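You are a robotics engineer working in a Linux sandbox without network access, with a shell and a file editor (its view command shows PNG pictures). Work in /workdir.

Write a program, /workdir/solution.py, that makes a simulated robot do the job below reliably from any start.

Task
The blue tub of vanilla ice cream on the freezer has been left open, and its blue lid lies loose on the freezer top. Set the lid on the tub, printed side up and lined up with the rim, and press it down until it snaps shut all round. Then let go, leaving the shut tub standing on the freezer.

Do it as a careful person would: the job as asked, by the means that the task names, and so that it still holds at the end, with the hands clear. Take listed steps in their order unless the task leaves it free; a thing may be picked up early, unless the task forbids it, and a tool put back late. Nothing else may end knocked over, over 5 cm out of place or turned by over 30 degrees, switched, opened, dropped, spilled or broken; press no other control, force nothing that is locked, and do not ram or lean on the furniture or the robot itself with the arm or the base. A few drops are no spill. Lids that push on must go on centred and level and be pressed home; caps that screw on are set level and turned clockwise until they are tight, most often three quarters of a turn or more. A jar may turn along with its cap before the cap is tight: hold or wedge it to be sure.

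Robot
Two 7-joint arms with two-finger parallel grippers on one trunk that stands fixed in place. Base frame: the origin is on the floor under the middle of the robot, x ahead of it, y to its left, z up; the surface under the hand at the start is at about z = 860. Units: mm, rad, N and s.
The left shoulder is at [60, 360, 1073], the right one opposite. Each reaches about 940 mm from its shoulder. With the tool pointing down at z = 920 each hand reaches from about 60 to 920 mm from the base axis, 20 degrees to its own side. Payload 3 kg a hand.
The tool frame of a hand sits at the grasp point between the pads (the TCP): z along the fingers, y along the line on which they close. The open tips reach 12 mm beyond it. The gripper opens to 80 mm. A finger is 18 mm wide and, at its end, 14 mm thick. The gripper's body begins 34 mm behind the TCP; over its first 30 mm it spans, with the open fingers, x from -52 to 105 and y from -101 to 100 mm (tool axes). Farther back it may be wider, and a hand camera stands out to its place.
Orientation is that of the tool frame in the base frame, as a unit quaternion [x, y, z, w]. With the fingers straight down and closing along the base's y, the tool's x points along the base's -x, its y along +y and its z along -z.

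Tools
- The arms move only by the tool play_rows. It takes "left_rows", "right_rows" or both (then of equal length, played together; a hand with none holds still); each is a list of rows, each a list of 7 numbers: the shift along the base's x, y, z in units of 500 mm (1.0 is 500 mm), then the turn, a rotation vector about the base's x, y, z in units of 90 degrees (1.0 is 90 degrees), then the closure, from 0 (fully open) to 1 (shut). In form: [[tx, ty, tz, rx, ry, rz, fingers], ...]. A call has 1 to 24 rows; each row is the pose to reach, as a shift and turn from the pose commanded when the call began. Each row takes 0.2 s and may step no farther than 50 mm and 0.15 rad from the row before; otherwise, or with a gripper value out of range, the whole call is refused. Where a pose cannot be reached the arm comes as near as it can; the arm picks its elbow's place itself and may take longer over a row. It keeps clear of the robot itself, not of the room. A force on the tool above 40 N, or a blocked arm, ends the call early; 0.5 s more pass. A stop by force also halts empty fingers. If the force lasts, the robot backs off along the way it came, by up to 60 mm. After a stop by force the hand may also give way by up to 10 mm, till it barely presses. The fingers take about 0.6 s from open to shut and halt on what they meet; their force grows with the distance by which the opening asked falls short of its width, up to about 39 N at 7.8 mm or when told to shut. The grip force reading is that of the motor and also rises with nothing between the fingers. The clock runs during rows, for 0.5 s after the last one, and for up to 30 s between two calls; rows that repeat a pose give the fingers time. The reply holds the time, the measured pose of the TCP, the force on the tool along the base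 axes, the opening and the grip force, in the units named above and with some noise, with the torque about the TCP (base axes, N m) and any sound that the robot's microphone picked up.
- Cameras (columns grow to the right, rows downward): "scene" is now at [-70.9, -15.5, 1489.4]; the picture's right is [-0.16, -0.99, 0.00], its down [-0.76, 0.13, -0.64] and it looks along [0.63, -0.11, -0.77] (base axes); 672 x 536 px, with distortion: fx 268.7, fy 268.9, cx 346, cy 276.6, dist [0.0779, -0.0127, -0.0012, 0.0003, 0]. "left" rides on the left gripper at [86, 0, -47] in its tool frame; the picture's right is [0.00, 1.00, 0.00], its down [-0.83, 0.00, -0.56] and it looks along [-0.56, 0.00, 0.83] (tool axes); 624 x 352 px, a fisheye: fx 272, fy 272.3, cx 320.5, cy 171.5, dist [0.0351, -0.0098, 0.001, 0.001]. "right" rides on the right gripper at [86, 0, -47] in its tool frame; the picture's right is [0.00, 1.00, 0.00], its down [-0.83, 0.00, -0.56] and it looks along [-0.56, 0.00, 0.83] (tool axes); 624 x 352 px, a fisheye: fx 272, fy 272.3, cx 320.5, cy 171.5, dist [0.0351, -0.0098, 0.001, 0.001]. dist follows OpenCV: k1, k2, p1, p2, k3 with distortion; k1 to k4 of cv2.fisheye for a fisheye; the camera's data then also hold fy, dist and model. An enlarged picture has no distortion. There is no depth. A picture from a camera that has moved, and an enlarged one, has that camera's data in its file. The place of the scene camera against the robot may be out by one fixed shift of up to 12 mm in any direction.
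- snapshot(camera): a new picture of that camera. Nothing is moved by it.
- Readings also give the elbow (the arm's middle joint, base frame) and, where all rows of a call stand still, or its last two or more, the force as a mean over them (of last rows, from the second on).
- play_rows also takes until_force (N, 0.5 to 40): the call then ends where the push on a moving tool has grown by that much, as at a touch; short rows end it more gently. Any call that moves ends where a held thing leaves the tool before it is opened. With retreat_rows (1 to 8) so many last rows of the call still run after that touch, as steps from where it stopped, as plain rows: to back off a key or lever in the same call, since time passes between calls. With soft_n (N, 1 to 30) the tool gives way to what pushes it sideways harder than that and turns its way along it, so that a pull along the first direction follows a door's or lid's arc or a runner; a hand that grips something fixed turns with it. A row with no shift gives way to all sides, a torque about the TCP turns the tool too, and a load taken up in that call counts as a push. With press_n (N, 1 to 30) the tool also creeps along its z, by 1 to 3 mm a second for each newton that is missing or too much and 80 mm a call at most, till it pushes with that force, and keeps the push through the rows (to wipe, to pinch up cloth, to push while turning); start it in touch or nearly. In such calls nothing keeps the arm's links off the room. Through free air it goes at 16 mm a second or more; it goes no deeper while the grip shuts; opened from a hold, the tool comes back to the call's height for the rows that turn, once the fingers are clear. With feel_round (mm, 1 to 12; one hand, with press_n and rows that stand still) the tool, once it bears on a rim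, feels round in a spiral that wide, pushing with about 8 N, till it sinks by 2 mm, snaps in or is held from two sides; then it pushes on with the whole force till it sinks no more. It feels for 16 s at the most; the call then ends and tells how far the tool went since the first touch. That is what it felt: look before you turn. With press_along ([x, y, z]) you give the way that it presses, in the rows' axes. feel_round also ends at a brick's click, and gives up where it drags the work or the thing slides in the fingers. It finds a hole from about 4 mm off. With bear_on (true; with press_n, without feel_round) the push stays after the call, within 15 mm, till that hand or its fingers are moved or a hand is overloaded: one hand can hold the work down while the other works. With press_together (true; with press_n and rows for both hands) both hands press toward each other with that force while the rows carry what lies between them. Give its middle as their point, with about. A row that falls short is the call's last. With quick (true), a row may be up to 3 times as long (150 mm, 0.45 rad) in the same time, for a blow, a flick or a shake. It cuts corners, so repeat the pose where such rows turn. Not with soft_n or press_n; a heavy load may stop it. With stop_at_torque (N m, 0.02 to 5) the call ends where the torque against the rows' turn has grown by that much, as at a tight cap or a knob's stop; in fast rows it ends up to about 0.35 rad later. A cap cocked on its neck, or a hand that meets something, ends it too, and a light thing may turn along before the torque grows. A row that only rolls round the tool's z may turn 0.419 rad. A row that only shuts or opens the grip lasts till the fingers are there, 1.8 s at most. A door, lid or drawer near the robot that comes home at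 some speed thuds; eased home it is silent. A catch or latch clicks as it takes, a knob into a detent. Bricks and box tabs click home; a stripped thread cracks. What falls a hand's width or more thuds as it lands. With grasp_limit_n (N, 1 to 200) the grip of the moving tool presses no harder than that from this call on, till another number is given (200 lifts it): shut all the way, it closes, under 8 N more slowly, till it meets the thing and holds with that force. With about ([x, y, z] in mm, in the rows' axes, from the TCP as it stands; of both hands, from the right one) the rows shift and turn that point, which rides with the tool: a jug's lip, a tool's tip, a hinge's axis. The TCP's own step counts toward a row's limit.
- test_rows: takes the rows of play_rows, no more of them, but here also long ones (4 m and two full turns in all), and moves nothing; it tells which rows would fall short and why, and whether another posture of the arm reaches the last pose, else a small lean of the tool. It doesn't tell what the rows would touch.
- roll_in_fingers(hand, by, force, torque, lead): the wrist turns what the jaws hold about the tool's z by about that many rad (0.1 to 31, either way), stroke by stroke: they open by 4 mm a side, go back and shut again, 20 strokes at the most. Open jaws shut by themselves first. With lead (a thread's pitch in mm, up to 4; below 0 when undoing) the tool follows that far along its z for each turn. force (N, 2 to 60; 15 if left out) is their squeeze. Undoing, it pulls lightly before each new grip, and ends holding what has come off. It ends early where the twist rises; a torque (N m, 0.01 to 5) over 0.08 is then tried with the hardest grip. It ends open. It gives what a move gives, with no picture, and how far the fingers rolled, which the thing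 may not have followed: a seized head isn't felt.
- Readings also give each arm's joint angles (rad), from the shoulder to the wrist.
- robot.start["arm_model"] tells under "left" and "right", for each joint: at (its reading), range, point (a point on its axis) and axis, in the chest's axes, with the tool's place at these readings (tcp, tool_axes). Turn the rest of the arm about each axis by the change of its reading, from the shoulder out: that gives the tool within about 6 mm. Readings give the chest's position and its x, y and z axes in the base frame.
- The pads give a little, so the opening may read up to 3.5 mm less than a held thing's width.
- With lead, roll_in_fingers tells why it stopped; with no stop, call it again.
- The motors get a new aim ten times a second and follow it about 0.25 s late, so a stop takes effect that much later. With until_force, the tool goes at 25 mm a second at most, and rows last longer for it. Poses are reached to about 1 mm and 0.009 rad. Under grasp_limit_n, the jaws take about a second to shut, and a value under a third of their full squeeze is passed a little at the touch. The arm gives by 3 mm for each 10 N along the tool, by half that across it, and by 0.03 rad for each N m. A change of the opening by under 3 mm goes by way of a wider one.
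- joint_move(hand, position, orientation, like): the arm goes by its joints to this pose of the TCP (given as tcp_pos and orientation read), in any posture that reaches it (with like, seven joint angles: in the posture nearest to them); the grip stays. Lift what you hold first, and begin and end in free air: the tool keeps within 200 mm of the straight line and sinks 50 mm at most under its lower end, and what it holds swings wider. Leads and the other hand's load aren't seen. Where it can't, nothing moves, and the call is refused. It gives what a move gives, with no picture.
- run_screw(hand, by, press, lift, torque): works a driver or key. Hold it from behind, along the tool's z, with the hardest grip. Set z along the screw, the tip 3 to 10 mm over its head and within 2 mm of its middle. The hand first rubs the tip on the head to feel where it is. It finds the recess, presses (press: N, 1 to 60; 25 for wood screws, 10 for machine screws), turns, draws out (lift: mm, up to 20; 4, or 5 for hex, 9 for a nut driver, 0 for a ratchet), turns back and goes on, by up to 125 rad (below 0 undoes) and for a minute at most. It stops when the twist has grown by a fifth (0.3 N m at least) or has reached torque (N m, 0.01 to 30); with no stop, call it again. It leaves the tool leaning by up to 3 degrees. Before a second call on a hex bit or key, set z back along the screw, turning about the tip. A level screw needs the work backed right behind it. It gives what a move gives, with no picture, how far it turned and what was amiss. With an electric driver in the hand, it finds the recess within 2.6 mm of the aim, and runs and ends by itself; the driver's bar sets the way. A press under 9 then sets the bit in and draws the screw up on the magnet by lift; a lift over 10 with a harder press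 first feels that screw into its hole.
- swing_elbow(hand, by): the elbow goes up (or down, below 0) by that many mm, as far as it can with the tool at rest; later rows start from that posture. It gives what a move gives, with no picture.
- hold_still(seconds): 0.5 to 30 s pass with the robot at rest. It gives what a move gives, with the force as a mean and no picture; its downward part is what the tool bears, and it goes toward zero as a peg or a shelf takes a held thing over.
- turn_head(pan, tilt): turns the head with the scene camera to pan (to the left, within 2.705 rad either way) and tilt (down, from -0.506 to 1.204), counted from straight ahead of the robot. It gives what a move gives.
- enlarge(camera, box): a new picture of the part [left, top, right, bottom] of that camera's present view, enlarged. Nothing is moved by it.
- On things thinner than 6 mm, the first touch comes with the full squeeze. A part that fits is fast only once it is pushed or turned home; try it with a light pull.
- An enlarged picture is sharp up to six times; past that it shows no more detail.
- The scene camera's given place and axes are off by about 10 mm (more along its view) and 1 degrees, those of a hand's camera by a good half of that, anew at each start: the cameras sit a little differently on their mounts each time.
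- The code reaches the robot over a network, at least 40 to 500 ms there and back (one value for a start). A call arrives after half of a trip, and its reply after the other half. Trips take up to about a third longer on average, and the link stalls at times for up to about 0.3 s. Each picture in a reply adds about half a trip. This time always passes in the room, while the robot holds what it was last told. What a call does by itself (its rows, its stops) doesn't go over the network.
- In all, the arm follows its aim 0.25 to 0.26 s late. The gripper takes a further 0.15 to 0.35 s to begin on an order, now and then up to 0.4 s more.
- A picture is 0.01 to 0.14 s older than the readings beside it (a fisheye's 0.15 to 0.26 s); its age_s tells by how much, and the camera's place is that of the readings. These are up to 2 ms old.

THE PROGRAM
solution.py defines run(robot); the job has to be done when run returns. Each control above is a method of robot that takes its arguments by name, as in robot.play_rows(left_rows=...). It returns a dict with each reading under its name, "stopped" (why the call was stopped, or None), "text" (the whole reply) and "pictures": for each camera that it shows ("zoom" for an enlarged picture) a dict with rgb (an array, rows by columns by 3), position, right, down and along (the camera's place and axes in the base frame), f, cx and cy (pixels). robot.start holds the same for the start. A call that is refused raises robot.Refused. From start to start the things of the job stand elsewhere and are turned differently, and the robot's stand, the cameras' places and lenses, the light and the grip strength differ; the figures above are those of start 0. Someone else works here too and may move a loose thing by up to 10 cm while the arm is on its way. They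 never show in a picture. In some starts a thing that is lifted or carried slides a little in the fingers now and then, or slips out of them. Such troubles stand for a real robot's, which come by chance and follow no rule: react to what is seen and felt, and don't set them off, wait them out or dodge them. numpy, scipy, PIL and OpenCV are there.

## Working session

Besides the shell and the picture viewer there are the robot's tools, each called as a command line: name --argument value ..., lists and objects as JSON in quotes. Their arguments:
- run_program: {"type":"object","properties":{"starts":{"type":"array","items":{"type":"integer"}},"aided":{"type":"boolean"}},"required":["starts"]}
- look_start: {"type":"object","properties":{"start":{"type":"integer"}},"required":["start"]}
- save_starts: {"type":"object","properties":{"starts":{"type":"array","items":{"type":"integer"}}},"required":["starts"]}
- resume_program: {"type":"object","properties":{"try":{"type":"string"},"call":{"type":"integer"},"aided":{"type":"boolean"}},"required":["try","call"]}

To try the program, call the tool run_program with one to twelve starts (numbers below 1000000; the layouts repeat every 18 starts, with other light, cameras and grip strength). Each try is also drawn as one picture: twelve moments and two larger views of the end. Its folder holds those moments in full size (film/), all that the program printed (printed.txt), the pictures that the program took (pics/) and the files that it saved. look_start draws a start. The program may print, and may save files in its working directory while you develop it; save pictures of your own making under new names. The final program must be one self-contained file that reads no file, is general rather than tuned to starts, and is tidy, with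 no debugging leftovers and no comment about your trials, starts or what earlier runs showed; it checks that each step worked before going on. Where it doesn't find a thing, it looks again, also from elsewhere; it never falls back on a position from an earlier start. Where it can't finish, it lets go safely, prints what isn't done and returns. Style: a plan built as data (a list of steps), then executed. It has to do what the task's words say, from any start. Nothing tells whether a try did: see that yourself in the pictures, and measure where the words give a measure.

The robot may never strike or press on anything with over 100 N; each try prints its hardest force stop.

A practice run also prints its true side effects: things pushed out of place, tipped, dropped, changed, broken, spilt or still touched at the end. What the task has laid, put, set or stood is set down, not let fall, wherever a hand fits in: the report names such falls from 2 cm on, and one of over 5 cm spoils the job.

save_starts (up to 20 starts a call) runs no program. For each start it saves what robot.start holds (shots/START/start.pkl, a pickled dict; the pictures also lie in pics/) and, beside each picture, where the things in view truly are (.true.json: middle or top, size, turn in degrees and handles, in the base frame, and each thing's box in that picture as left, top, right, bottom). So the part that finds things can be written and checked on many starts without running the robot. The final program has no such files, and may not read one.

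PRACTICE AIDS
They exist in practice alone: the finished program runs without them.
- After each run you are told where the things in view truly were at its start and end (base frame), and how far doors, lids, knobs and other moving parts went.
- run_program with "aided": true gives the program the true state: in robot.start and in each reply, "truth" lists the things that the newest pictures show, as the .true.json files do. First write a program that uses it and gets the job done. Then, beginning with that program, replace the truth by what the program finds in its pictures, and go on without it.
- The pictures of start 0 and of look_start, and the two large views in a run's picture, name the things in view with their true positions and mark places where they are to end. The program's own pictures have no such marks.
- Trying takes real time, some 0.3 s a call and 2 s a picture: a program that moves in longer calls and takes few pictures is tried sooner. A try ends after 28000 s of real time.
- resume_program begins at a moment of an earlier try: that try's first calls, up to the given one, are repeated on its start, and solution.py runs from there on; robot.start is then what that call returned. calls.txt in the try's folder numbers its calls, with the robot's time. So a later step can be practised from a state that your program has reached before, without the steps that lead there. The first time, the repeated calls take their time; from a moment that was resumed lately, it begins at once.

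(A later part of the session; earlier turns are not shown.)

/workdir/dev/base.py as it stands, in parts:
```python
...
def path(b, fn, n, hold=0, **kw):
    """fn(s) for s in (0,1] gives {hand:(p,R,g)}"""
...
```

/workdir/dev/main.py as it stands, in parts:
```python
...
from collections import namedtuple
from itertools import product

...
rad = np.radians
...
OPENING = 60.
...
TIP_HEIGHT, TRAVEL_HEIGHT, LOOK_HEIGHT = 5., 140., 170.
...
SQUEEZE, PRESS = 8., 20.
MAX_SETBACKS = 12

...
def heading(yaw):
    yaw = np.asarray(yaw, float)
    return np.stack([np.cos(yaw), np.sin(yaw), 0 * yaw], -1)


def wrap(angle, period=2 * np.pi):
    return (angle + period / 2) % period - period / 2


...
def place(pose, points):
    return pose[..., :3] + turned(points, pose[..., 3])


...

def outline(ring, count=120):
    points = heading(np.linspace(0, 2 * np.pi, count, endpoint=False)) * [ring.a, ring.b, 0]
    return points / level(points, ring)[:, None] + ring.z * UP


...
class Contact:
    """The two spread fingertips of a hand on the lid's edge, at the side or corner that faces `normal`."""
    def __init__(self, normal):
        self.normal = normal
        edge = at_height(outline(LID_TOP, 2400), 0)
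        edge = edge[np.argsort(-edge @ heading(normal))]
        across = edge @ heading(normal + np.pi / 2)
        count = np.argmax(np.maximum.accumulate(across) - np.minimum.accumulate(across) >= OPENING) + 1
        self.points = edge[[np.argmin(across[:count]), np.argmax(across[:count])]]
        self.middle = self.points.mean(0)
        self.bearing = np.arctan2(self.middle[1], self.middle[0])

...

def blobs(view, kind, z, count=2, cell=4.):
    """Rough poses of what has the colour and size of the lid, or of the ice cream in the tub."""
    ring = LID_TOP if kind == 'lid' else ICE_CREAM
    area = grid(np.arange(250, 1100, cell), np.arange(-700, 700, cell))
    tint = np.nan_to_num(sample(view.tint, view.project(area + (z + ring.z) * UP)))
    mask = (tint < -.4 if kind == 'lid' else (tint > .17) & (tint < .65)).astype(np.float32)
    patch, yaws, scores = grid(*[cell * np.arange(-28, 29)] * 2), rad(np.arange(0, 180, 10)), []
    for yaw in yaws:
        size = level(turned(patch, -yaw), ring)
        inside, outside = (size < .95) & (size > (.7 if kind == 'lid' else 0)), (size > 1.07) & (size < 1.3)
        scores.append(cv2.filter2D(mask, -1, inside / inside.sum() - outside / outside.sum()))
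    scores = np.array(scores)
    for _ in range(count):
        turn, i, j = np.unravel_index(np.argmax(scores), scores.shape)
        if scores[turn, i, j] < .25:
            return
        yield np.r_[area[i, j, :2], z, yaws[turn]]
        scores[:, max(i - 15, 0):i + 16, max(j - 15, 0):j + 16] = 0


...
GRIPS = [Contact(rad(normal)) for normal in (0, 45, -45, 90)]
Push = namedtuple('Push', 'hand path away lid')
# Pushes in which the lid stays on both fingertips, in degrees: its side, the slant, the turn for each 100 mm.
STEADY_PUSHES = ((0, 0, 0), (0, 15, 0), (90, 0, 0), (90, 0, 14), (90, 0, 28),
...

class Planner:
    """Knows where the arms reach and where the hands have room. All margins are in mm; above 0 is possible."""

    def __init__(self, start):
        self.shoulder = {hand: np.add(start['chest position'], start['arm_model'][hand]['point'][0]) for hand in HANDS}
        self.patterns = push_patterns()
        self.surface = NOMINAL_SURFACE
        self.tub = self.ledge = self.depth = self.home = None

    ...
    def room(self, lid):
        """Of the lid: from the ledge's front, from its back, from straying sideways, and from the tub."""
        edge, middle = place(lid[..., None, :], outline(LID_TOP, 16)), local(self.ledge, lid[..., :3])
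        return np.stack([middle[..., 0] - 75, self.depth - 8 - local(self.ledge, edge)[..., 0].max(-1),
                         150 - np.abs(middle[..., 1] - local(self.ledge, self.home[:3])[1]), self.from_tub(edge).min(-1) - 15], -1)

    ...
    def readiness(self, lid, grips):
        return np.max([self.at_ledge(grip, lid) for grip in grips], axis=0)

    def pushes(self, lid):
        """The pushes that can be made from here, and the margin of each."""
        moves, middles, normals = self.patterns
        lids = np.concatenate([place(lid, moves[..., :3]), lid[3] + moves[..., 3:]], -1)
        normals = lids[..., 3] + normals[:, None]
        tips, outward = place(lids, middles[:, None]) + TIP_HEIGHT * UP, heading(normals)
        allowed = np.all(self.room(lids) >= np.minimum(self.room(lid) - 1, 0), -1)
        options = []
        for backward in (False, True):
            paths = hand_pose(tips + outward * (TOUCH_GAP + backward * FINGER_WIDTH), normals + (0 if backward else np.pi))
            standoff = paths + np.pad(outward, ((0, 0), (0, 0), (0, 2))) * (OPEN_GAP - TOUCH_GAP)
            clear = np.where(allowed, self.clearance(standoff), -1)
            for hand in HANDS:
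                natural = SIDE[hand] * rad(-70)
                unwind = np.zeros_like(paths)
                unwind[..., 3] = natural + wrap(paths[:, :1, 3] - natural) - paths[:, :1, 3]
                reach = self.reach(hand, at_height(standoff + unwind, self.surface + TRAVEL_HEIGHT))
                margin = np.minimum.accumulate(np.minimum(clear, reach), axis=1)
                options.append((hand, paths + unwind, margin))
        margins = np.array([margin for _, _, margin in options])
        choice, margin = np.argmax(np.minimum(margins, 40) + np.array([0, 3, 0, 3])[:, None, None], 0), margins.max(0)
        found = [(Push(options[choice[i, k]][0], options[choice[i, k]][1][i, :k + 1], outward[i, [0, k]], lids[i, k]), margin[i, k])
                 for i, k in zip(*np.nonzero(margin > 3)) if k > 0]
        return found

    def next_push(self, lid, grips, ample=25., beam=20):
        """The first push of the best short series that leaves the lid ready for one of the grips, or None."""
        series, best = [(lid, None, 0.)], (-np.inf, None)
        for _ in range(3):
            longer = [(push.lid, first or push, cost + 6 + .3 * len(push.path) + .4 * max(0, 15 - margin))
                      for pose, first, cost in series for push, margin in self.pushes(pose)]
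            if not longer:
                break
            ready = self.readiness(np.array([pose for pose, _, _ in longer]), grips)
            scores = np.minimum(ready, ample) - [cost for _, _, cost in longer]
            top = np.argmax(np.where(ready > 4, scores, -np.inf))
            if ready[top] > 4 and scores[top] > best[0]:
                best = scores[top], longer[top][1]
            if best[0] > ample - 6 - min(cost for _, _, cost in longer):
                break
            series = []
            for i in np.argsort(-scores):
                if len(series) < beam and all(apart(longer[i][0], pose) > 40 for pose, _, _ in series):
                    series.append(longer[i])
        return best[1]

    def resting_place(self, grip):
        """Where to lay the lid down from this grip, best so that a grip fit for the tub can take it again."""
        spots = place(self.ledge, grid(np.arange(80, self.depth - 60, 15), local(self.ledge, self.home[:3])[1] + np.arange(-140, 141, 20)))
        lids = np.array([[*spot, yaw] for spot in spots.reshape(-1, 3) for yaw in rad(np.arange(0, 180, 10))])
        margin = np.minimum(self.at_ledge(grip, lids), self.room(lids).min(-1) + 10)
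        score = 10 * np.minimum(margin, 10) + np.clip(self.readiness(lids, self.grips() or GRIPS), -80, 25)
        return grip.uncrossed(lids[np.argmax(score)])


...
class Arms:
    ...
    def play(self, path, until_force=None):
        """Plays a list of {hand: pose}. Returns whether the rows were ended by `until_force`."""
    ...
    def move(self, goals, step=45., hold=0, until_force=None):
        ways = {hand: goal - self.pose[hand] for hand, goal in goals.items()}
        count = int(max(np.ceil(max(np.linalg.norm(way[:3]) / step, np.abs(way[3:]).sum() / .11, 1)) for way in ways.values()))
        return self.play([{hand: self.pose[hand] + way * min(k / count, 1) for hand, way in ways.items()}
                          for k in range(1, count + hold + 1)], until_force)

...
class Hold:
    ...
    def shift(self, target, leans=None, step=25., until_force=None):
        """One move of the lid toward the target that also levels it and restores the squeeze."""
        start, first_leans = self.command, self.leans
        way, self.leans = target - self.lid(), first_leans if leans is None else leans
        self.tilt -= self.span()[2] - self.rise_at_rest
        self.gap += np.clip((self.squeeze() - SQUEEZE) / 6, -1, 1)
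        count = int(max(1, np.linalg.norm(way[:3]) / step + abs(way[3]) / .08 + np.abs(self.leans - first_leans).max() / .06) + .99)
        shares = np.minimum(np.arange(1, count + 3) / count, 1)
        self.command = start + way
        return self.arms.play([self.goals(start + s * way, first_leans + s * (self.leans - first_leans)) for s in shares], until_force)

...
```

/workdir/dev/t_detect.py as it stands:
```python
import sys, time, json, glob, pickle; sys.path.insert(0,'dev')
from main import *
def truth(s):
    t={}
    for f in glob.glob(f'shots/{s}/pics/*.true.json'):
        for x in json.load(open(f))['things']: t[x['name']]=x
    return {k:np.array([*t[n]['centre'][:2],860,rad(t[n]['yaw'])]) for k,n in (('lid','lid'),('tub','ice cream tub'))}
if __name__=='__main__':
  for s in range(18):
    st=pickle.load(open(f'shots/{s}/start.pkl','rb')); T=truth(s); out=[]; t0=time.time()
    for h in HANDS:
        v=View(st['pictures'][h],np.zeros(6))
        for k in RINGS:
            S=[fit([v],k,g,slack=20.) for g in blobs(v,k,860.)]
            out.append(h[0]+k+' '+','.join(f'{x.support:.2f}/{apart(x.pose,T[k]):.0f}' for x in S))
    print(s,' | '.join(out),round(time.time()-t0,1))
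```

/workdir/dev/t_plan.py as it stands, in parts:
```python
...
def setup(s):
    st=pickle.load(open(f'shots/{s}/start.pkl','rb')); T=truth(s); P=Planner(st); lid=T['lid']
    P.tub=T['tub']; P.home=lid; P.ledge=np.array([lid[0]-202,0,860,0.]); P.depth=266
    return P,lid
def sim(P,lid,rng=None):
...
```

```bash
cd /workdir && python - <<'EOF'
s=open('dev/main.py').read()
i=s.index("    def next_push("); j=s.index("    def resting_place(")
s=s[:i]+'''    def next_push(self, lid, grips, ample=25., toll=6.):
        """The first push of the best series that leaves the lid ready for one of the grips, or None."""
        queue, order, visited, best = [(0., 0, lid, None)], count(1), set(), (-np.inf, None)
        while queue and ample - queue[0][0] - toll > best[0]:
            spent, _, pose, first = heappop(queue)
            cell = tuple(np.round([pose[0] / 20, pose[1] / 20, wrap(pose[3], np.pi) / .2]))
            options = [] if cell in visited else self.pushes(pose)
            visited.add(cell)
            lids = np.reshape([push.lid for push, _ in options], (-1, 4))
            for (push, margin), ready in zip(options, self.readiness(lids, grips) if options else []):
                cost = spent + toll + .3 * len(push.path) + .4 * max(0, 15 - margin)
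                if ready > LEAST_MARGIN and min(ready, ample) - cost > best[0]:
                    best = min(ready, ample) - cost, first or push
                heappush(queue, (cost, next(order), push.lid, first or push))
        return best[1]

'''+s[j:]
s=s.replace("from itertools import product","from heapq import heappop, heappush\nfrom itertools import count, product")
s=s.replace("MAX_SETBACKS = 12","LEAST_MARGIN = 4.\nMAX_SETBACKS = 12")
s=s.replace("def outline(ring, count=120):\n    points = heading(np.linspace(0, 2 * np.pi, count, endpoint=False))","def outline(ring, number=120):\n    points = heading(np.linspace(0, 2 * np.pi, number, endpoint=False))")
s=s.replace("""        count = np.argmax(np.maximum.accumulate(across) - np.minimum.accumulate(across) >= OPENING) + 1
        self.points = edge[[np.argmin(across[:count]), np.argmax(across[:count])]]
        self.middle = self.points.mean(0)""","""        across = across[:np.argmax(np.maximum.accumulate(across) - np.minimum.accumulate(across) >= OPENING) + 1]
        self.middle = (edge[np.argmin(across)] + edge[np.argmax(across)]) / 2""")
s=s.replace("def blobs(view, kind, z, count=2, cell=4.):","def blobs(view, kind, z, number=2, cell=4.):").replace("    for _ in range(count):\n        turn, i, j","    for _ in range(number):\n        turn, i, j")
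s=s.replace("""        count = int(max(np.ceil(max(np.linalg.norm(way[:3]) / step, np.abs(way[3:]).sum() / .11, 1)) for way in ways.values()))
        return self.play([{hand: self.pose[hand] + way * min(k / count, 1) for hand, way in ways.items()}
                          for k in range(1, count + hold + 1)], until_force)""","""        rows = int(max(np.ceil(max(np.linalg.norm(way[:3]) / step, np.abs(way[3:]).sum() / .11, 1)) for way in ways.values()))
        return self.play([{hand: self.pose[hand] + way * min(k / rows, 1) for hand, way in ways.items()}
                          for k in range(1, rows + hold + 1)], until_force)""")
s=s.replace("""        count = int(max(1, np.linalg""","""        rows = int(max(1, np.linalg""").replace("np.minimum(np.arange(1, count + 3) / count, 1)","np.minimum(np.arange(1, rows + 3) / rows, 1)")
open('dev/main.py','w').write(s)
EOF
grep -n "count" dev/main.py; python dev/t_plan.py
```

```text
12:from itertools import count, product
422:        queue, order, visited, best = [(0., 0, lid, None)], count(1), set(), (-np.inf, None)
0 [0, -45] 1 r0->[-113.  -34.],34 => grip 0 margin 36 tub 91 [12. 12.] 0.0 ['1', '1', '1', '1', '1']
1 [45, 90] 6 r0->[-45.  -2.],6 r6->[-119.    3.],-15 r165->[-77. -13.],-27 r-27->[-64. -20.],-29 r151->[-24. -40.],-23 r202->[-96. -94.],-23 => grip 45 margin 36 tub 33 [12. 12.] 5.6 ['7', 'LOOP', 'r0->[-45.', '7', 'LOOP']
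2 [0, 45, 90] 1 r180->[-89. -10.],13 => grip 0 margin 25 tub 112 [12. 12.] 0.0 ['1', '1', '1', '1', '1']
3 [0, 45] 1 r180->[-60.  -4.],8 => grip 0 margin 25 tub 81 [12. 12.] 0.0 ['1', '1', '1', '1', '1']
4 [0, 45] 1 r180->[-73.  14.],-21 => grip 45 margin 32 tub 121 [12. 12.] 0.0 ['1', '1', '1', '1', '1']
5 [90] 2 r135->[-66.  60.],-25 r155->[-104.   84.],-38 => grip 90 margin 26 tub 47 [12. 12.] 0.8 ['2', '2', '2', '2', '2']
6 [0, -45] 2 r90->[-12. -43.],0 r0->[-85. -57.],21 => grip 0 margin 26 tub 42 [12. 12.] 0.3 ['2', '2', '2', '2', '2']
7 [45] 1 r180->[-73.  14.],-21 => grip 45 margin 32 tub 69 [12. 12.] 0.0 ['1', '1', '1', '1', '1']
8 [90] 1 r0->[-125.  -43.],38 => grip 90 margin 7 tub 116 [12. 12.] 0.5 ['1', '2', '2', '3', '1']
9 [-45] 4 r-45->[-25.  17.],-8 r-8->[-85.  21.],0 r-45->[-73. -22.],0 r45->[-120.  -59.],17 => grip -45 margin 26 tub 38 [12. 12.] 4.9 ['4', '4', '4', '4', '4']
10 [0, -45] 1 r180->[-75.  -7.],10 => grip 0 margin 35 tub 74 [12. 12.] 0.0 ['1', '1', '1', '1', '1']
11 [45] 1 r180->[-73.  14.],-21 => grip 45 margin 32 tub 78 [12. 12.] 0.0 ['1', '1', '1', '1', '1']
12 [45] 2 r-45->[-20.  22.],-4 r-4->[-125.   30.],-4 => grip 45 margin 28 tub 48 [12. 12.] 0.1 ['2', '2', '3', '2', '2']
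13 [-45, 90] 1 r0->[-125.  -43.],38 => grip -45 margin 40 tub 52 [12. 12.] 0.0 ['1', '1', '1', '1', '1']
14 [0, -45] 1 r180->[-45.   0.],0 => grip 0 margin 30 tub 14 [12. 32.] 0.0 ['1', '1', '1', '1', '1']
15 [-45, 90] 1 r0->[-87. -19.],25 => grip -45 margin 32 tub 49 [12. 12.] 0.1 ['1', '1', '1', '1', '1']
16 [-45] 1 r180->[-73. -14.],21 => grip -45 margin 32 tub 51 [12. 12.] 0.0 ['1', '1', '1', '1', '1']
17 [-45, 90] 2 r90->[-19. -72.],0 r0->[-120.  -99.],29 => grip -45 margin 30 tub 31 [12. 12.] 0.7 ['2', '2', '2', '2', '2']
(32, 11, 4)
```

```bash
cd /workdir && grep -il "drag\|press_n" runs/*/solution.py; for r in 002_start0 003_start0 004_start0 005_start0 006_start16 007_start3 008_start3; do echo "=== $r"; head -c 900 runs/$r/printed.txt; done; sed -n '/^def run/,$p' runs/003_start0/solution.py | head -60
```

```text
runs/004_start0/solution.py
runs/005_start0/solution.py
runs/006_start16/solution.py
runs/007_start3/solution.py
runs/008_start3/solution.py
runs/009_start3/solution.py
runs/010_start3/solution.py
runs/011_start1/solution.py
runs/012_start3/solution.py
runs/013_start3/solution.py
runs/014_start0/solution.py
runs/014_start10/solution.py
runs/014_start13/solution.py
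runs/014_start15/solution.py
runs/014_start2/solution.py
runs/014_start3/solution.py
runs/014_start4/solution.py
runs/014_start6/solution.py
runs/015_start3/solution.py
runs/016_start3/solution.py
=== 002_start0
[{'name': 'ice cream tub', 'centre': [694.0, 72.0, 905.0], 'size': [163.0, 112.0, 89.0], 'yaw': -94.0, 'tilt': 0, 'foot_top_z': [860.0, 949.0]}, {'name': 'lid', 'centre': [700.0, -150.0, 865.0], 'size': [175.0, 120.0, 10.0], 'yaw': -90.0, 'tilt': 0, 'foot_top_z': [860.0, 869.0]}]
time: 1.9
left_tcp_pos: [519.9, 218.3, 1185.3]
left_orientation: [0.0, 1.0, 0.0, 0.0]
left_contact_force: [-0.3, 0.2, -0.5]
left_torque: [-0.03, -0.03, 0.01]
left_width: 79.8
left_finger_force: 0.1
left_joint angles: [0.122, -0.257, 0.157, 2.054, 0.04, 1.34, 0.265]
left_elbow: [56.7, 345.8, 1399.5]
right_tcp_pos: [689.5, -149.5, 960.9]
right_orientation: [0.0, 1.0, -0.001, -0.001]
right_contact_force: [0.0, 0.0, -0.6]
right_torque: [0.0, -0.07, 0.04]
right_width: 80.2
right_finger_force: 0.0
right_joint angles: [0.227, 0.463, 0.108, 1.717, -0.059, 0.967, 0.36]
right_elbow: [267.4, -306.0, 1319.7]
right joints al=== 003_start0
600 -150 [599.6, -151.7, 872.4] [0.6, 0.4, 0.8] stopped in row 14 (right hand): the force on the tool changed by as much as was asked; the commanded pose now lies on the row's line, as far along as the tool got [599.6, -151.8, 872.4] [-0.5, 0.0, 0.0] 0.1
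time: 6.6
left_tcp_pos: [520.2, 218.4, 1185.2]
left_orientation: [0.0, 1.0, 0.0, 0.0]
left_contact_force: [-0.3, 0.4, -1.3]
left_torque: [0.0, 0.01, 0.0]
left_width: 79.8
left_finger_force: 0.0
left_joint angles: [0.122, -0.257, 0.157, 2.054, 0.04, 1.34, 0.265]
left_elbow: [56.7, 345.8, 1399.5]
right_tcp_pos: [599.6, -151.7, 872.4]
right_orientation: [-0.003, 1.0, 0.002, 0.003]
right_contact_force: [0.6, 0.4, 0.8]
right_torque: [-0.04, 0.01, -0.05]
right_width: 0.1
right_finger_force: 27.9
right_joint angles: [0.243, 0.379, 0.126, 2.122, -0.077, 0.637, 0.415]
right_elbow: [244.7, -304.6, 1335.0]
right joints allow a turn about the tool's=== 004_start0
press 3.7 l [520.0, 218.3, 1185.2] F[-0.6, 0.5, 0.0] r [699.9, -149.7, 881.8] F[-1.0, -1.3, 4.3]  
drag 6.8 l [520.1, 218.4, 1185.2] F[-0.5, 0.2, -0.9] r [619.3, -229.4, 881.4] F[1.3, 2.0, 5.3]  
    lid [659.0, -190.0, 865.0] -90.0 0 [860.0, 869.0]    ice cream tub [694.0, 72.0, 905.0] -94.0 0 [860.0, 949.0]
above 12.4 l [657.9, -73.1, 991.2] F[0.3, 0.1, 0.3] r [658.0, -305.8, 990.8] F[0.3, 0.7, -0.6]  
time: 12.4
left_tcp_pos: [657.9, -73.1, 991.2]
left_orientation: [0.703, 0.703, -0.074, 0.075]
left_contact_force: [0.3, 0.1, 0.3]
left_torque: [-0.01, 0.02, -0.01]
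left_width: 60.1
left_finger_force: 0.0
left_joint angles: [0.314, 0.632, 0.363, 1.445, -0.045, 0.976, -0.949]
left_elbow: [290.5, 256.0, 1280.9]
right_tcp_pos: [658.0, -305.8, 990.8]
right_orientation: [-0.703, 0.703, 0.073, 0.074]
right_contact_force: [0.3, 0.7, -0.6]
right_torque: [0.0, -0.03, -0.02]
right_width: 59.8
righ=== 005_start0
open 5N 4.1 r [699.9, -149.8, 881.8] F[0.7, -0.2, 3.5]  
drag 5.4 r [670.1, -150.2, 881.6] F[2.0, 0.3, 4.8]  
    lid [690.0, -150.0, 865.0] -90.0 0 [860.0, 869.0]    ice cream tub [694.0, 72.0, 905.0] -94.0 0 [860.0, 949.0]
open 12N 9.8 r [690.5, -149.4, 881.6] F[-0.6, 2.0, 7.6]  
drag 11.0 r [661.5, -150.4, 881.7] F[4.0, -1.1, 7.3]  
    lid [668.0, -151.0, 865.0] -90.0 0 [860.0, 869.0]    ice cream tub [694.0, 72.0, 905.0] -94.0 0 [860.0, 949.0]
open slow 15.2 r [667.7, -151.3, 881.9] F[-1.5, -0.8, 3.9]  
drag 18.8 r [638.7, -151.3, 881.8] F[2.6, 0.8, 5.5]  
    lid [647.0, -150.0, 865.0] -90.0 0 [860.0, 869.0]    ice cream tub [694.0, 72.0, 905.0] -94.0 0 [860.0, 949.0]
shut 23.0 r [647.0, -149.9, 881.7] F[-1.1, 0.0, 4.4]  
drag 24.4 r [669.0, -150.5, 882.2] F[0.3, 1.0, 1.3] stopped in row 3 (right hand): the force on the tool passed its limit at 40 N (the reading 
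    lid [661.0, -1=== 006_start16
above 3.3 l [700.0, -41.9, 1000.8] F[0.9, -0.9, 0.3] r [700.3, -258.0, 1000.2] F[0.2, 0.8, -0.2]  
    lid [700.0, -150.0, 865.0] -90.0 0 [860.0, 869.0]    ice cream tub [699.0, 179.0, 905.0] 111.0 0 [860.0, 949.0]
low 5.2 l [699.9, -44.6, 895.3] F[0.9, 0.1, 0.6] r [699.9, -256.2, 894.7] F[-0.7, -0.1, 1.1]  
low 6.8 l [699.9, -43.9, 875.1] F[-0.6, -0.5, -0.3] r [700.0, -256.8, 875.0] F[0.0, 0.2, -0.1]  
sq 88 8.8 l [699.3, -51.3, 875.1] F[-0.5, 0.7, -0.2] r [699.9, -249.6, 875.1] F[-1.1, -0.6, -0.3]  
sq 86 10.2 l [699.9, -52.6, 875.3] F[0.0, -0.1, -0.1] r [699.5, -247.3, 875.0] F[0.7, 0.2, -0.5]  
sq 85 11.6 l [699.7, -53.8, 875.4] F[-0.3, 1.2, 0.3] r [699.3, -246.3, 875.0] F[0.2, -0.8, -1.3]  
sq 84 13.0 l [700.2, -54.6, 875.6] F[0.5, -0.2, 0.3] r [700.0, -245.4, 875.0] F[-0.4, 0.2, 0.3]  
sq 83 14.5 l [700.1, -55.0, 875.6] F[-0.5, 2.9, 0.3] r [699.8, -245.3, 875.0] F[0.4, -2.1, -0.2] === 007_start3
above 4.0 l [700.1, -42.6, 1000.3] F[0.9, 0.7, 0.6] r [699.3, -255.6, 999.0] F[0.3, -0.7, 0.7]  
    lid [700.0, -150.0, 865.0] -90.0 0 [860.0, 869.0]    ice cream tub [692.0, 168.0, 905.0] 68.0 0 [860.0, 949.0]
low 5.5 l [699.5, -45.3, 895.4] F[-0.1, 0.5, -0.4] r [699.9, -254.4, 893.8] F[-0.1, -0.4, 0.0]  
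low 7.7 l [700.6, -45.5, 874.2] F[-1.6, 0.6, -0.1] r [699.9, -254.2, 874.9] F[-0.4, 0.5, 0.1]  
sq 81 9.9 l [700.4, -55.1, 875.2] F[0.0, 5.5, 0.4] r [699.8, -245.2, 874.9] F[0.3, -4.3, 0.2]  
lift 12.1 l [699.9, -55.5, 994.5] F[0.0, 4.3, -0.7] r [699.9, -245.4, 995.9] F[-0.2, -4.3, -0.2]  
    lid [700.0, -150.0, 985.0] -90.0 1 [979.0, 991.0]    ice cream tub [692.0, 168.0, 905.0] 68.0 0 [860.0, 949.0]
over 16.9 l [727.4, 255.7, 996.5] F[1.7, 5.4, -0.2] r [656.8, 79.2, 995.5] F[-2.3, -4.5, 0.1]  
    lid [692.0, 168.0, 986.0] -112.0 0 [981.0, 991.0]    ice cream tub [692.0, 168.0, 905=== 008_start3
    lid [693.0, 169.0, 949.0] -112.0 0 [945.0, 954.0]    ice cream tub [693.0, 169.0, 905.0] 68.0 0 [860.0, 949.0]
release 29.5 l [731.1, 264.4, 957.5] F[-0.1, 0.0, 0.6] r [653.8, 72.3, 958.6] F[-1.6, 0.6, -0.1]  
    lid [693.0, 168.0, 949.0] -112.0 0 [945.0, 954.0]    ice cream tub [693.0, 169.0, 905.0] 68.0 0 [860.0, 949.0]
    lid [693.0, 168.0, 949.0] -112.0 0 [945.0, 954.0]    ice cream tub [693.0, 169.0, 905.0] 68.0 0 [860.0, 949.0]
z 106 40.3 l [691.2, 166.2, 966.6] F[-3.1, 0.3, 5.8]  ['heard: snap']
z 103 41.7 l [691.3, 166.1, 966.6] F[-2.4, 0.7, 10.4]  
z 100 43.1 l [691.4, 166.1, 966.5] F[-4.6, 2.8, 14.3]  
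z 97 44.5 l [691.5, 166.0, 966.4] F[-6.6, 1.5, 19.0]  
z 94 46.0 l [691.6, 166.0, 966.4] F[-8.0, 2.5, 24.5]  
z 92 47.4 l [691.9, 166.1, 966.1] F[-10.8, 4.1, 28.6]  
z 90 48.8 l [692.1, 166.0, 966.1] F[-10.6, 4.4, 32.8]  
z 88 50.2 l [692.3, 166.0, 966.1] F[-12.3, 4.6, 36.7def run(robot):
    b = Bot(robot)
    def probe(h, x, y, z0, z1, R=down(), g=1):
        b.move(**{h:([x,y,z0], R, g)})
        rep = b.move(**{h:([x,y,z1], R, g)}, step=1.0, until_force=2)
        p = rep[h+'_tcp_pos']
        r2 = b.note(robot.hold_still(seconds=0.5))
        print(x, y, p, rep[h+'_contact_force'], rep['stopped'], r2[h+'_tcp_pos'], r2[h+'_contact_force'], r2[h+'_width'])
        b.move(**{h:([x,y,z0], R, g)})
        return rep
    b.move(right=([600,-150,900], down(), 1))
    print(probe('right', 600,-150,885,865)['text'])
    probe('right', 600,-150,885,865, g=0)
    b.move(right=([600,-150,890], down(), 1))
    for x in (700, 670, 660, 655, 650, 645, 640, 636, 633):
        probe('right', x,-150,888,868)
    b.move(right=([600,-250,1100], down(), 0))
    b.move(left=([638,76,1000], down(), 1))
    probe('left', 638,76,972,952)
```

```bash
cd /workdir && cat > /tmp/d.py <<'EOF'
import sys; sys.path.insert(0,'dev')
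import main
from t_plan import *
base=main.STEADY_PUSHES
for name,extra in (('base',()),('slant6',((90,6,0),(90,6,14),(90,4,-14),(90,4,-28),(90,6,28)))):
  main.STEADY_PUSHES=base+extra
  for anyg in (0,1):
    print(name,'any grip' if anyg else '')
    for s in (1,5,6,8,9,12,17):
        P,lid=setup(s)
        if anyg: P.grips=lambda:GRIPS
        print('  ',s,sim(P,lid),[sim(P,lid,np.random.default_rng(k)).split(' ')[0] for k in range(4)])
EOF
python /tmp/d.py
```

```text
base 
   1 6 r0->[-45.  -2.],6 r6->[-119.    3.],-15 r165->[-77. -13.],-27 r-27->[-64. -20.],-29 r151->[-24. -40.],-23 r202->[-96. -94.],-23 => grip 45 margin 36 tub 33 [12. 12.] ['7', 'LOOP', 'r0->[-45.', '7']
   5 2 r135->[-66.  60.],-25 r155->[-104.   84.],-38 => grip 90 margin 26 tub 47 [12. 12.] ['2', '2', '2', '2']
   6 2 r90->[-12. -43.],0 r0->[-85. -57.],21 => grip 0 margin 26 tub 42 [12. 12.] ['2', '2', '2', '2']
   8 1 r0->[-125.  -43.],38 => grip 90 margin 7 tub 116 [12. 12.] ['1', '2', '2', '3']
   9 4 r-45->[-25.  17.],-8 r-8->[-85.  21.],0 r-45->[-73. -22.],0 r45->[-120.  -59.],17 => grip -45 margin 26 tub 38 [12. 12.] ['4', '4', '4', '4']
   12 2 r-45->[-20.  22.],-4 r-4->[-125.   30.],-4 => grip 45 margin 28 tub 48 [12. 12.] ['2', '2', '3', '2']
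   17 2 r90->[-19. -72.],0 r0->[-120.  -99.],29 => grip -45 margin 30 tub 31 [12. 12.] ['2', '2', '2', '2']
base any grip
   1 6 r0->[-45.  -2.],6 r6->[-119.    3.],-15 r165->[-77. -13.],-27 r-27->[ -6. -35.],-6 r174->[-122.  -56.],27 r72->[-124. -101.],27 => grip 0 margin 39 tub -44 [12. 12.] ['6', '7', 'r0->[-45.', '6']
   5 1 r180->[-45.   0.],0 => grip 0 margin 30 tub -141 [12. 12.] ['1', '1', '1', '1']
   6 2 r90->[-12. -43.],0 r180->[-85. -30.],-21 => grip 45 margin 29 tub -39 [12. 12.] ['2', '2', '2', '2']
   8 1 r0->[-125.  -43.],38 => grip 0 margin 33 tub -75 [12. 12.] ['1', '1', '1', '1']
   9 2 r-45->[-25.  17.],-8 r-8->[-120.   58.],-38 => grip 90 margin 26 tub -37 [12. 12.] ['2', '2', '2', '2']
   12 2 r-45->[-20.  22.],-4 r-4->[-125.   30.],-4 => grip 45 margin 28 tub 48 [12. 12.] ['2', '2', '3', '2']
   17 2 r90->[-19. -72.],0 r180->[-64. -75.],6 => grip 0 margin 34 tub -60 [12. 12.] ['2', '2', '2', '2']
slant6 
   1 3 r180->[-119.  -13.],0 r180->[-22. -49.],-29 r196->[-113. -103.],-29 => grip 45 margin 35 tub 33 [12. 12.] ['3', '3', '3', '3']
   5 1 r180->[-120.   56.],-38 => grip 90 margin 23 tub 47 [12. 12.] ['1', '1', '1', '1']
   6 2 r90->[-12. -43.],0 r0->[-86. -52.],21 => grip 0 margin 26 tub 42 [12. 12.] ['2', '2', '2', '2']
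   8 2 r0->[-120.  -56.],38 r83->[-118.  -26.],42 => grip 90 margin 20 tub 116 [12. 12.] ['2', '3', '3', '2']
   9 3 r-45->[-25.  17.],-8 r-8->[-113.    1.],17 r62->[-126.  -57.],17 => grip -45 margin 30 tub 38 [12. 12.] ['3', '3', '4', '3']
   12 2 r-45->[-20.  22.],-4 r-4->[-125.   30.],-4 => grip 45 margin 28 tub 48 [12. 12.] ['2', '2', '2', '2']
   17 2 r90->[-19. -72.],0 r0->[-121.  -92.],29 => grip -45 margin 36 tub 31 [12. 12.] ['2', '2', '2', '2']
slant6 any grip
   1 2 r0->[-116.  -30.],17 r152->[-84. -81.],17 => grip 0 margin 22 tub -44 [12. 12.] ['2', '2', '2', '3']
   5 1 r180->[-45.   5.],0 => grip 0 margin 30 tub -141 [12. 12.] ['1', '1', '1', '1']
   6 2 r90->[-12. -43.],0 r0->[-86. -52.],21 => grip 0 margin 26 tub 42 [12. 12.] ['2', '2', '2', '2']
   8 1 r0->[-120.  -56.],38 => grip 0 margin 37 tub -75 [12. 12.] ['1', '1', '1', '1']
   9 2 r-45->[-25.  17.],-8 r-8->[-100.   13.],2 => grip 45 margin 30 tub -124 [12. 12.] ['2', '2', '2', '2']
   12 2 r-45->[-20.  22.],-4 r-4->[-125.   30.],-4 => grip 45 margin 28 tub 48 [12. 12.] ['2', '2', '2', '2']
   17 2 r90->[-19. -72.],0 r180->[-64. -68.],0 => grip 0 margin 26 tub -60 [12. 12.] ['2', '2', '2', '2']
```

```bash
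cd /workdir && python - <<'EOF'
s=open('dev/main.py').read()
i=s.index("# Pushes in which"); j=s.index("class Planner:")
s=s[:i]+'''# Pushes that the lid follows steadily: the side pushed and the slant of the lid's way (degrees), then
# for each 100 mm of that way the lid's turn (degrees) and the fingertips' slip along the side (mm).
STEADY_PUSHES = ((0, 0, 0, 0), (0, 15, 0, 0),
                 (45, -30, 0, 0), (45, -15, 0, 0), (45, 0, -14, 0), (45, 15, -28, 0),
                 (90, 0, 0, 0), (90, 0, 14, 0), (90, 0, 28, 0), (90, 7, 0, 13), (90, 4, -25, 19))


def push_patterns():
    """All steady pushes in the lid's frame: along each the lid's poses and the contact's middle, then its normal."""
    mirrored = {((side + sign * normal) % 360, *(sign * value for value in rest))
                for normal, *rest in STEADY_PUSHES for side in (0, 180) for sign in (1, -1)}
    lengths, patterns = np.arange(0., 151., 15.), []
    for normal, slant, bend, slip in sorted(mirrored):
        turn = rad(bend) * lengths / 100
        shift = heading(rad(normal + 180 + slant) + turn / 2) * (lengths * np.sinc(turn / 2 / np.pi))[:, None]
        middles = Contact(rad(normal)).middle + np.outer(slip * lengths / 100, heading(rad(normal - 90)))
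        patterns.append((np.c_[shift, turn], middles, rad(normal)))
    return [np.array(part) for part in zip(*patterns)]


'''+s[j:]
s=s.replace("place(lids, middles[:, None]) + TIP_HEIGHT","place(lids, middles) + TIP_HEIGHT")
open('dev/main.py','w').write(s)
EOF
python dev/t_plan.py
```

```text
0 [0, -45] 1 r0->[-113.  -34.],34 => grip 0 margin 36 tub 91 [12. 12.] 0.0 ['1', '1', '1', '1', '1']
1 [45, 90] 5 r180->[-104.  -13.],0 r0->[-60. -18.],0 r180->[-119.  -10.],-17 r-17->[-23. -52.],-17 r28->[ -77. -103.],-17 => grip 45 margin 30 tub 33 [12. 12.] 5.8 ['5', '5', '5', '4', '6']
2 [0, 45, 90] 1 r180->[-74.   7.],-19 => grip 45 margin 30 tub 129 [12. 12.] 0.1 ['1', '1', '1', '1', '1']
3 [0, 45] 1 r180->[-60.  -4.],8 => grip 0 margin 25 tub 81 [12. 12.] 0.0 ['1', '1', '1', '1', '1']
4 [0, 45] 1 r180->[-73.  14.],-21 => grip 45 margin 32 tub 121 [12. 12.] 0.0 ['1', '1', '1', '1', '1']
5 [90] 2 r135->[-66.  60.],-25 r155->[-104.   84.],-38 => grip 90 margin 26 tub 47 [12. 12.] 1.7 ['2', '2', '2', '2', '2']
6 [0, -45] 2 r90->[-12. -43.],0 r180->[-86. -50.],19 => grip 0 margin 31 tub 42 [12. 12.] 0.6 ['2', '2', '2', '2', '2']
7 [45] 1 r180->[-73.  14.],-21 => grip 45 margin 32 tub 69 [12. 12.] 0.0 ['1', '1', '1', '1', '1']
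8 [90] 1 r0->[-125.  -43.],38 => grip 90 margin 7 tub 116 [12. 12.] 1.0 ['1', '2', '2', '3', '1']
9 [-45] 4 r-45->[-25.  17.],-8 r-8->[-85.  21.],0 r-45->[-73. -22.],0 r45->[-120.  -59.],17 => grip -45 margin 26 tub 38 [12. 12.] 5.7 ['4', '4', '4', '4', '4']
10 [0, -45] 1 r180->[-75.  -7.],10 => grip 0 margin 35 tub 74 [12. 12.] 0.0 ['1', '1', '1', '1', '1']
11 [45] 1 r180->[-73.  14.],-21 => grip 45 margin 32 tub 78 [12. 12.] 0.0 ['1', '1', '1', '1', '1']
12 [45] 2 r-45->[-20.  22.],-4 r-4->[-125.   30.],-4 => grip 45 margin 28 tub 48 [12. 12.] 0.2 ['2', '2', '2', '2', '2']
13 [-45, 90] 1 r0->[-125.  -43.],38 => grip -45 margin 40 tub 52 [12. 12.] 0.0 ['1', '1', '1', '1', '1']
14 [0, -45] 1 r180->[-45.   5.],0 => grip 0 margin 30 tub 14 [12. 32.] 0.0 ['1', '1', '1', '1', '1']
15 [-45, 90] 1 r0->[-87. -19.],25 => grip -45 margin 32 tub 49 [12. 12.] 0.0 ['1', '1', '1', '1', '1']
16 [-45] 1 r180->[-74.  -7.],19 => grip -45 margin 30 tub 51 [12. 12.] 0.0 ['1', '1', '1', '1', '1']
17 [-45, 90] 2 r90->[-19. -72.],0 r0->[-122.  -89.],26 => grip -45 margin 32 tub 31 [12. 12.] 0.3 ['2', '2', '2', '2', '2']
(40, 11, 4)
```

```bash
cd /workdir && python - <<'EOF'
s=open('dev/main.py').read()
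i=s.index("# Pushes that the lid"); j=s.index("class Planner:")
s=s[:i]+'''# Pushes that the lid follows steadily: the side pushed and the slant of the lid's way (degrees), the lid's turn for
# each 100 mm (degrees), the fingertips' first place along the side and their slip along it for each 100 mm (mm).
STEADY_PUSHES = ((0, 0, 0, 0, 0), (0, 15, 0, 0, 0),
                 (45, -30, 0, 0, 0), (45, -15, 0, 0, 0), (45, 0, -14, 0, 0), (45, 15, -28, 0, 0),
                 (90, 0, 0, 0, 0), (90, 0, 14, 0, 0), (90, 0, 28, 0, 0), (90, 7, 0, 0, 13), (90, 4, -25, 0, 19),
                 (90, 0, 0, 15, 0), (90, 0, 14, 12, 0), (90, 0, -14, 15, 0))


def push_patterns():
    """All steady pushes in the lid's frame: along each the lid's poses and the contact's middle, then its normal."""
    mirrored = {((side + sign * normal) % 360, *(sign * value for value in rest))
                for normal, *rest in STEADY_PUSHES for side in (0, 180) for sign in (1, -1)}
    lengths, patterns = np.arange(0., 151., 15.), []
    for normal, slant, bend, offset, slip in sorted(mirrored):
        turn = rad(bend) * lengths / 100
        shift = heading(rad(normal + 180 + slant) + turn / 2) * (lengths * np.sinc(turn / 2 / np.pi))[:, None]
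        middles = Contact(rad(normal)).middle + np.outer(offset + slip * lengths / 100, heading(rad(normal - 90)))
        patterns.append((np.c_[shift, turn], middles, rad(normal)))
    return [np.array(part) for part in zip(*patterns)]


'''+s[j:]
open('dev/main.py','w').write(s)
EOF
python dev/t_plan.py
```

```text
0 [0, -45] 1 r0->[-113.  -34.],34 => grip 0 margin 36 tub 91 [12. 12.] 0.0 ['1', '1', '1', '1', '1']
1 [45, 90] 3 r180->[-118.  -17.],17 r152->[ -39. -145.],17 r152->[-120. -106.],-8 => grip 45 margin 26 tub 33 [12. 12.] 2.1 ['4', '5', '5', '3', '4']
2 [0, 45, 90] 1 r180->[-74.   7.],-19 => grip 45 margin 30 tub 129 [12. 12.] 0.0 ['1', '1', '1', '1', '1']
3 [0, 45] 1 r180->[-60.  -4.],8 => grip 0 margin 25 tub 81 [12. 12.] 0.0 ['1', '1', '1', '1', '1']
4 [0, 45] 1 r180->[-73.  14.],-21 => grip 45 margin 32 tub 121 [12. 12.] 0.0 ['1', '1', '1', '1', '1']
5 [90] 2 r135->[-66.  60.],-25 r155->[-104.   84.],-38 => grip 90 margin 26 tub 47 [12. 12.] 1.8 ['2', '2', '2', '2', '2']
6 [0, -45] 2 r90->[-12. -43.],0 r180->[-86. -50.],19 => grip 0 margin 31 tub 42 [12. 12.] 0.6 ['2', '2', '2', '2', '2']
7 [45] 1 r180->[-73.  14.],-21 => grip 45 margin 32 tub 69 [12. 12.] 0.0 ['1', '1', '1', '1', '1']
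8 [90] 1 r0->[-125.  -43.],38 => grip 90 margin 7 tub 116 [12. 12.] 2.3 ['1', '2', '2', '3', '1']
9 [-45] 4 r-45->[-25.  17.],-8 r-8->[-115.   20.],4 r139->[-72. -42.],4 r49->[-125.  -94.],25 => grip -45 margin 28 tub 38 [12. 12.] 7.3 ['5', '4', '4', '4', '4']
10 [0, -45] 1 r180->[-75.  -7.],10 => grip 0 margin 35 tub 74 [12. 12.] 0.0 ['1', '1', '1', '1', '1']
11 [45] 1 r180->[-73.  14.],-21 => grip 45 margin 32 tub 78 [12. 12.] 0.0 ['1', '1', '1', '1', '1']
12 [45] 2 r-45->[-13.   8.],-4 r-4->[-117.   16.],-4 => grip 45 margin 27 tub 48 [12. 12.] 0.3 ['2', '2', '2', '2', '2']
13 [-45, 90] 1 r0->[-125.  -43.],38 => grip -45 margin 40 tub 52 [12. 12.] 0.0 ['1', '1', '1', '1', '1']
14 [0, -45] 1 r180->[-45.   5.],0 => grip 0 margin 30 tub 14 [12. 32.] 0.0 ['1', '1', '1', '1', '1']
15 [-45, 90] 1 r0->[-87. -19.],25 => grip -45 margin 32 tub 49 [12. 12.] 0.0 ['1', '1', '1', '1', '1']
16 [-45] 1 r180->[-74.  -7.],19 => grip -45 margin 30 tub 51 [12. 12.] 0.0 ['1', '1', '1', '1', '1']
17 [-45, 90] 2 r90->[-19. -72.],0 r0->[-122.  -89.],26 => grip -45 margin 32 tub 31 [12. 12.] 0.6 ['2', '2', '2', '2', '2']
(52, 11, 4)
```

```bash
cd /workdir && cat > dev/t_mc.py <<'EOF'
import sys; sys.path.insert(0,'dev')
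import main
from t_plan import *
from collections import Counter
mode=sys.argv[1]
if 'nooff' in mode: main.STEADY_PUSHES=[p for p in main.STEADY_PUSHES if p[3]==0]
rng=np.random.default_rng(0); C=Counter(); t0=time.time()
for s in range(18):
    P,lid=setup(s); tub=P.tub.copy()
    for k in range(3):
        while 1:
            d=np.r_[heading(rng.uniform(0,7))*rng.uniform(40,100),rng.normal()*.15]
            L=lid+d; 
            r=P.room(L)
            if r[0]>-10 and r[1]>-5 and r[3]>-5: break
        if 'any' in mode: P.grips=lambda:GRIPS
        o=sim(P,L,np.random.default_rng(k)); key=o.split(' ')[0] if o[0].isdigit() else o.split(' ')[-1]; C[key]+=1
        if not o[0].isdigit(): print(s,d.round(1),o)
print(mode,sorted(C.items()),round(time.time()-t0))
EOF
(python dev/t_mc.py tub > /tmp/a1.txt; python dev/t_mc.py any > /tmp/a2.txt) & (python dev/t_mc.py nooff > /tmp/a3.txt; python dev/t_mc.py any_nooff > /tmp/a4.txt); wait; cat /tmp/a[1-4].txt
```

```text
17 [-63.3  76.7   0.    0.1]  STUCK
tub [('0', 10), ('1', 29), ('2', 12), ('3', 2), ('STUCK', 1)] 23
17 [-63.3  76.7   0.    0.1]  STUCK
any [('0', 19), ('1', 29), ('2', 5), ('STUCK', 1)] 10
17 [-63.3  76.7   0.    0.1]  STUCK
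nooff [('0', 10), ('1', 29), ('2', 10), ('3', 4), ('STUCK', 1)] 18
17 [-63.3  76.7   0.    0.1]  STUCK
any_nooff [('0', 19), ('1', 29), ('2', 5), ('STUCK', 1)] 7
```

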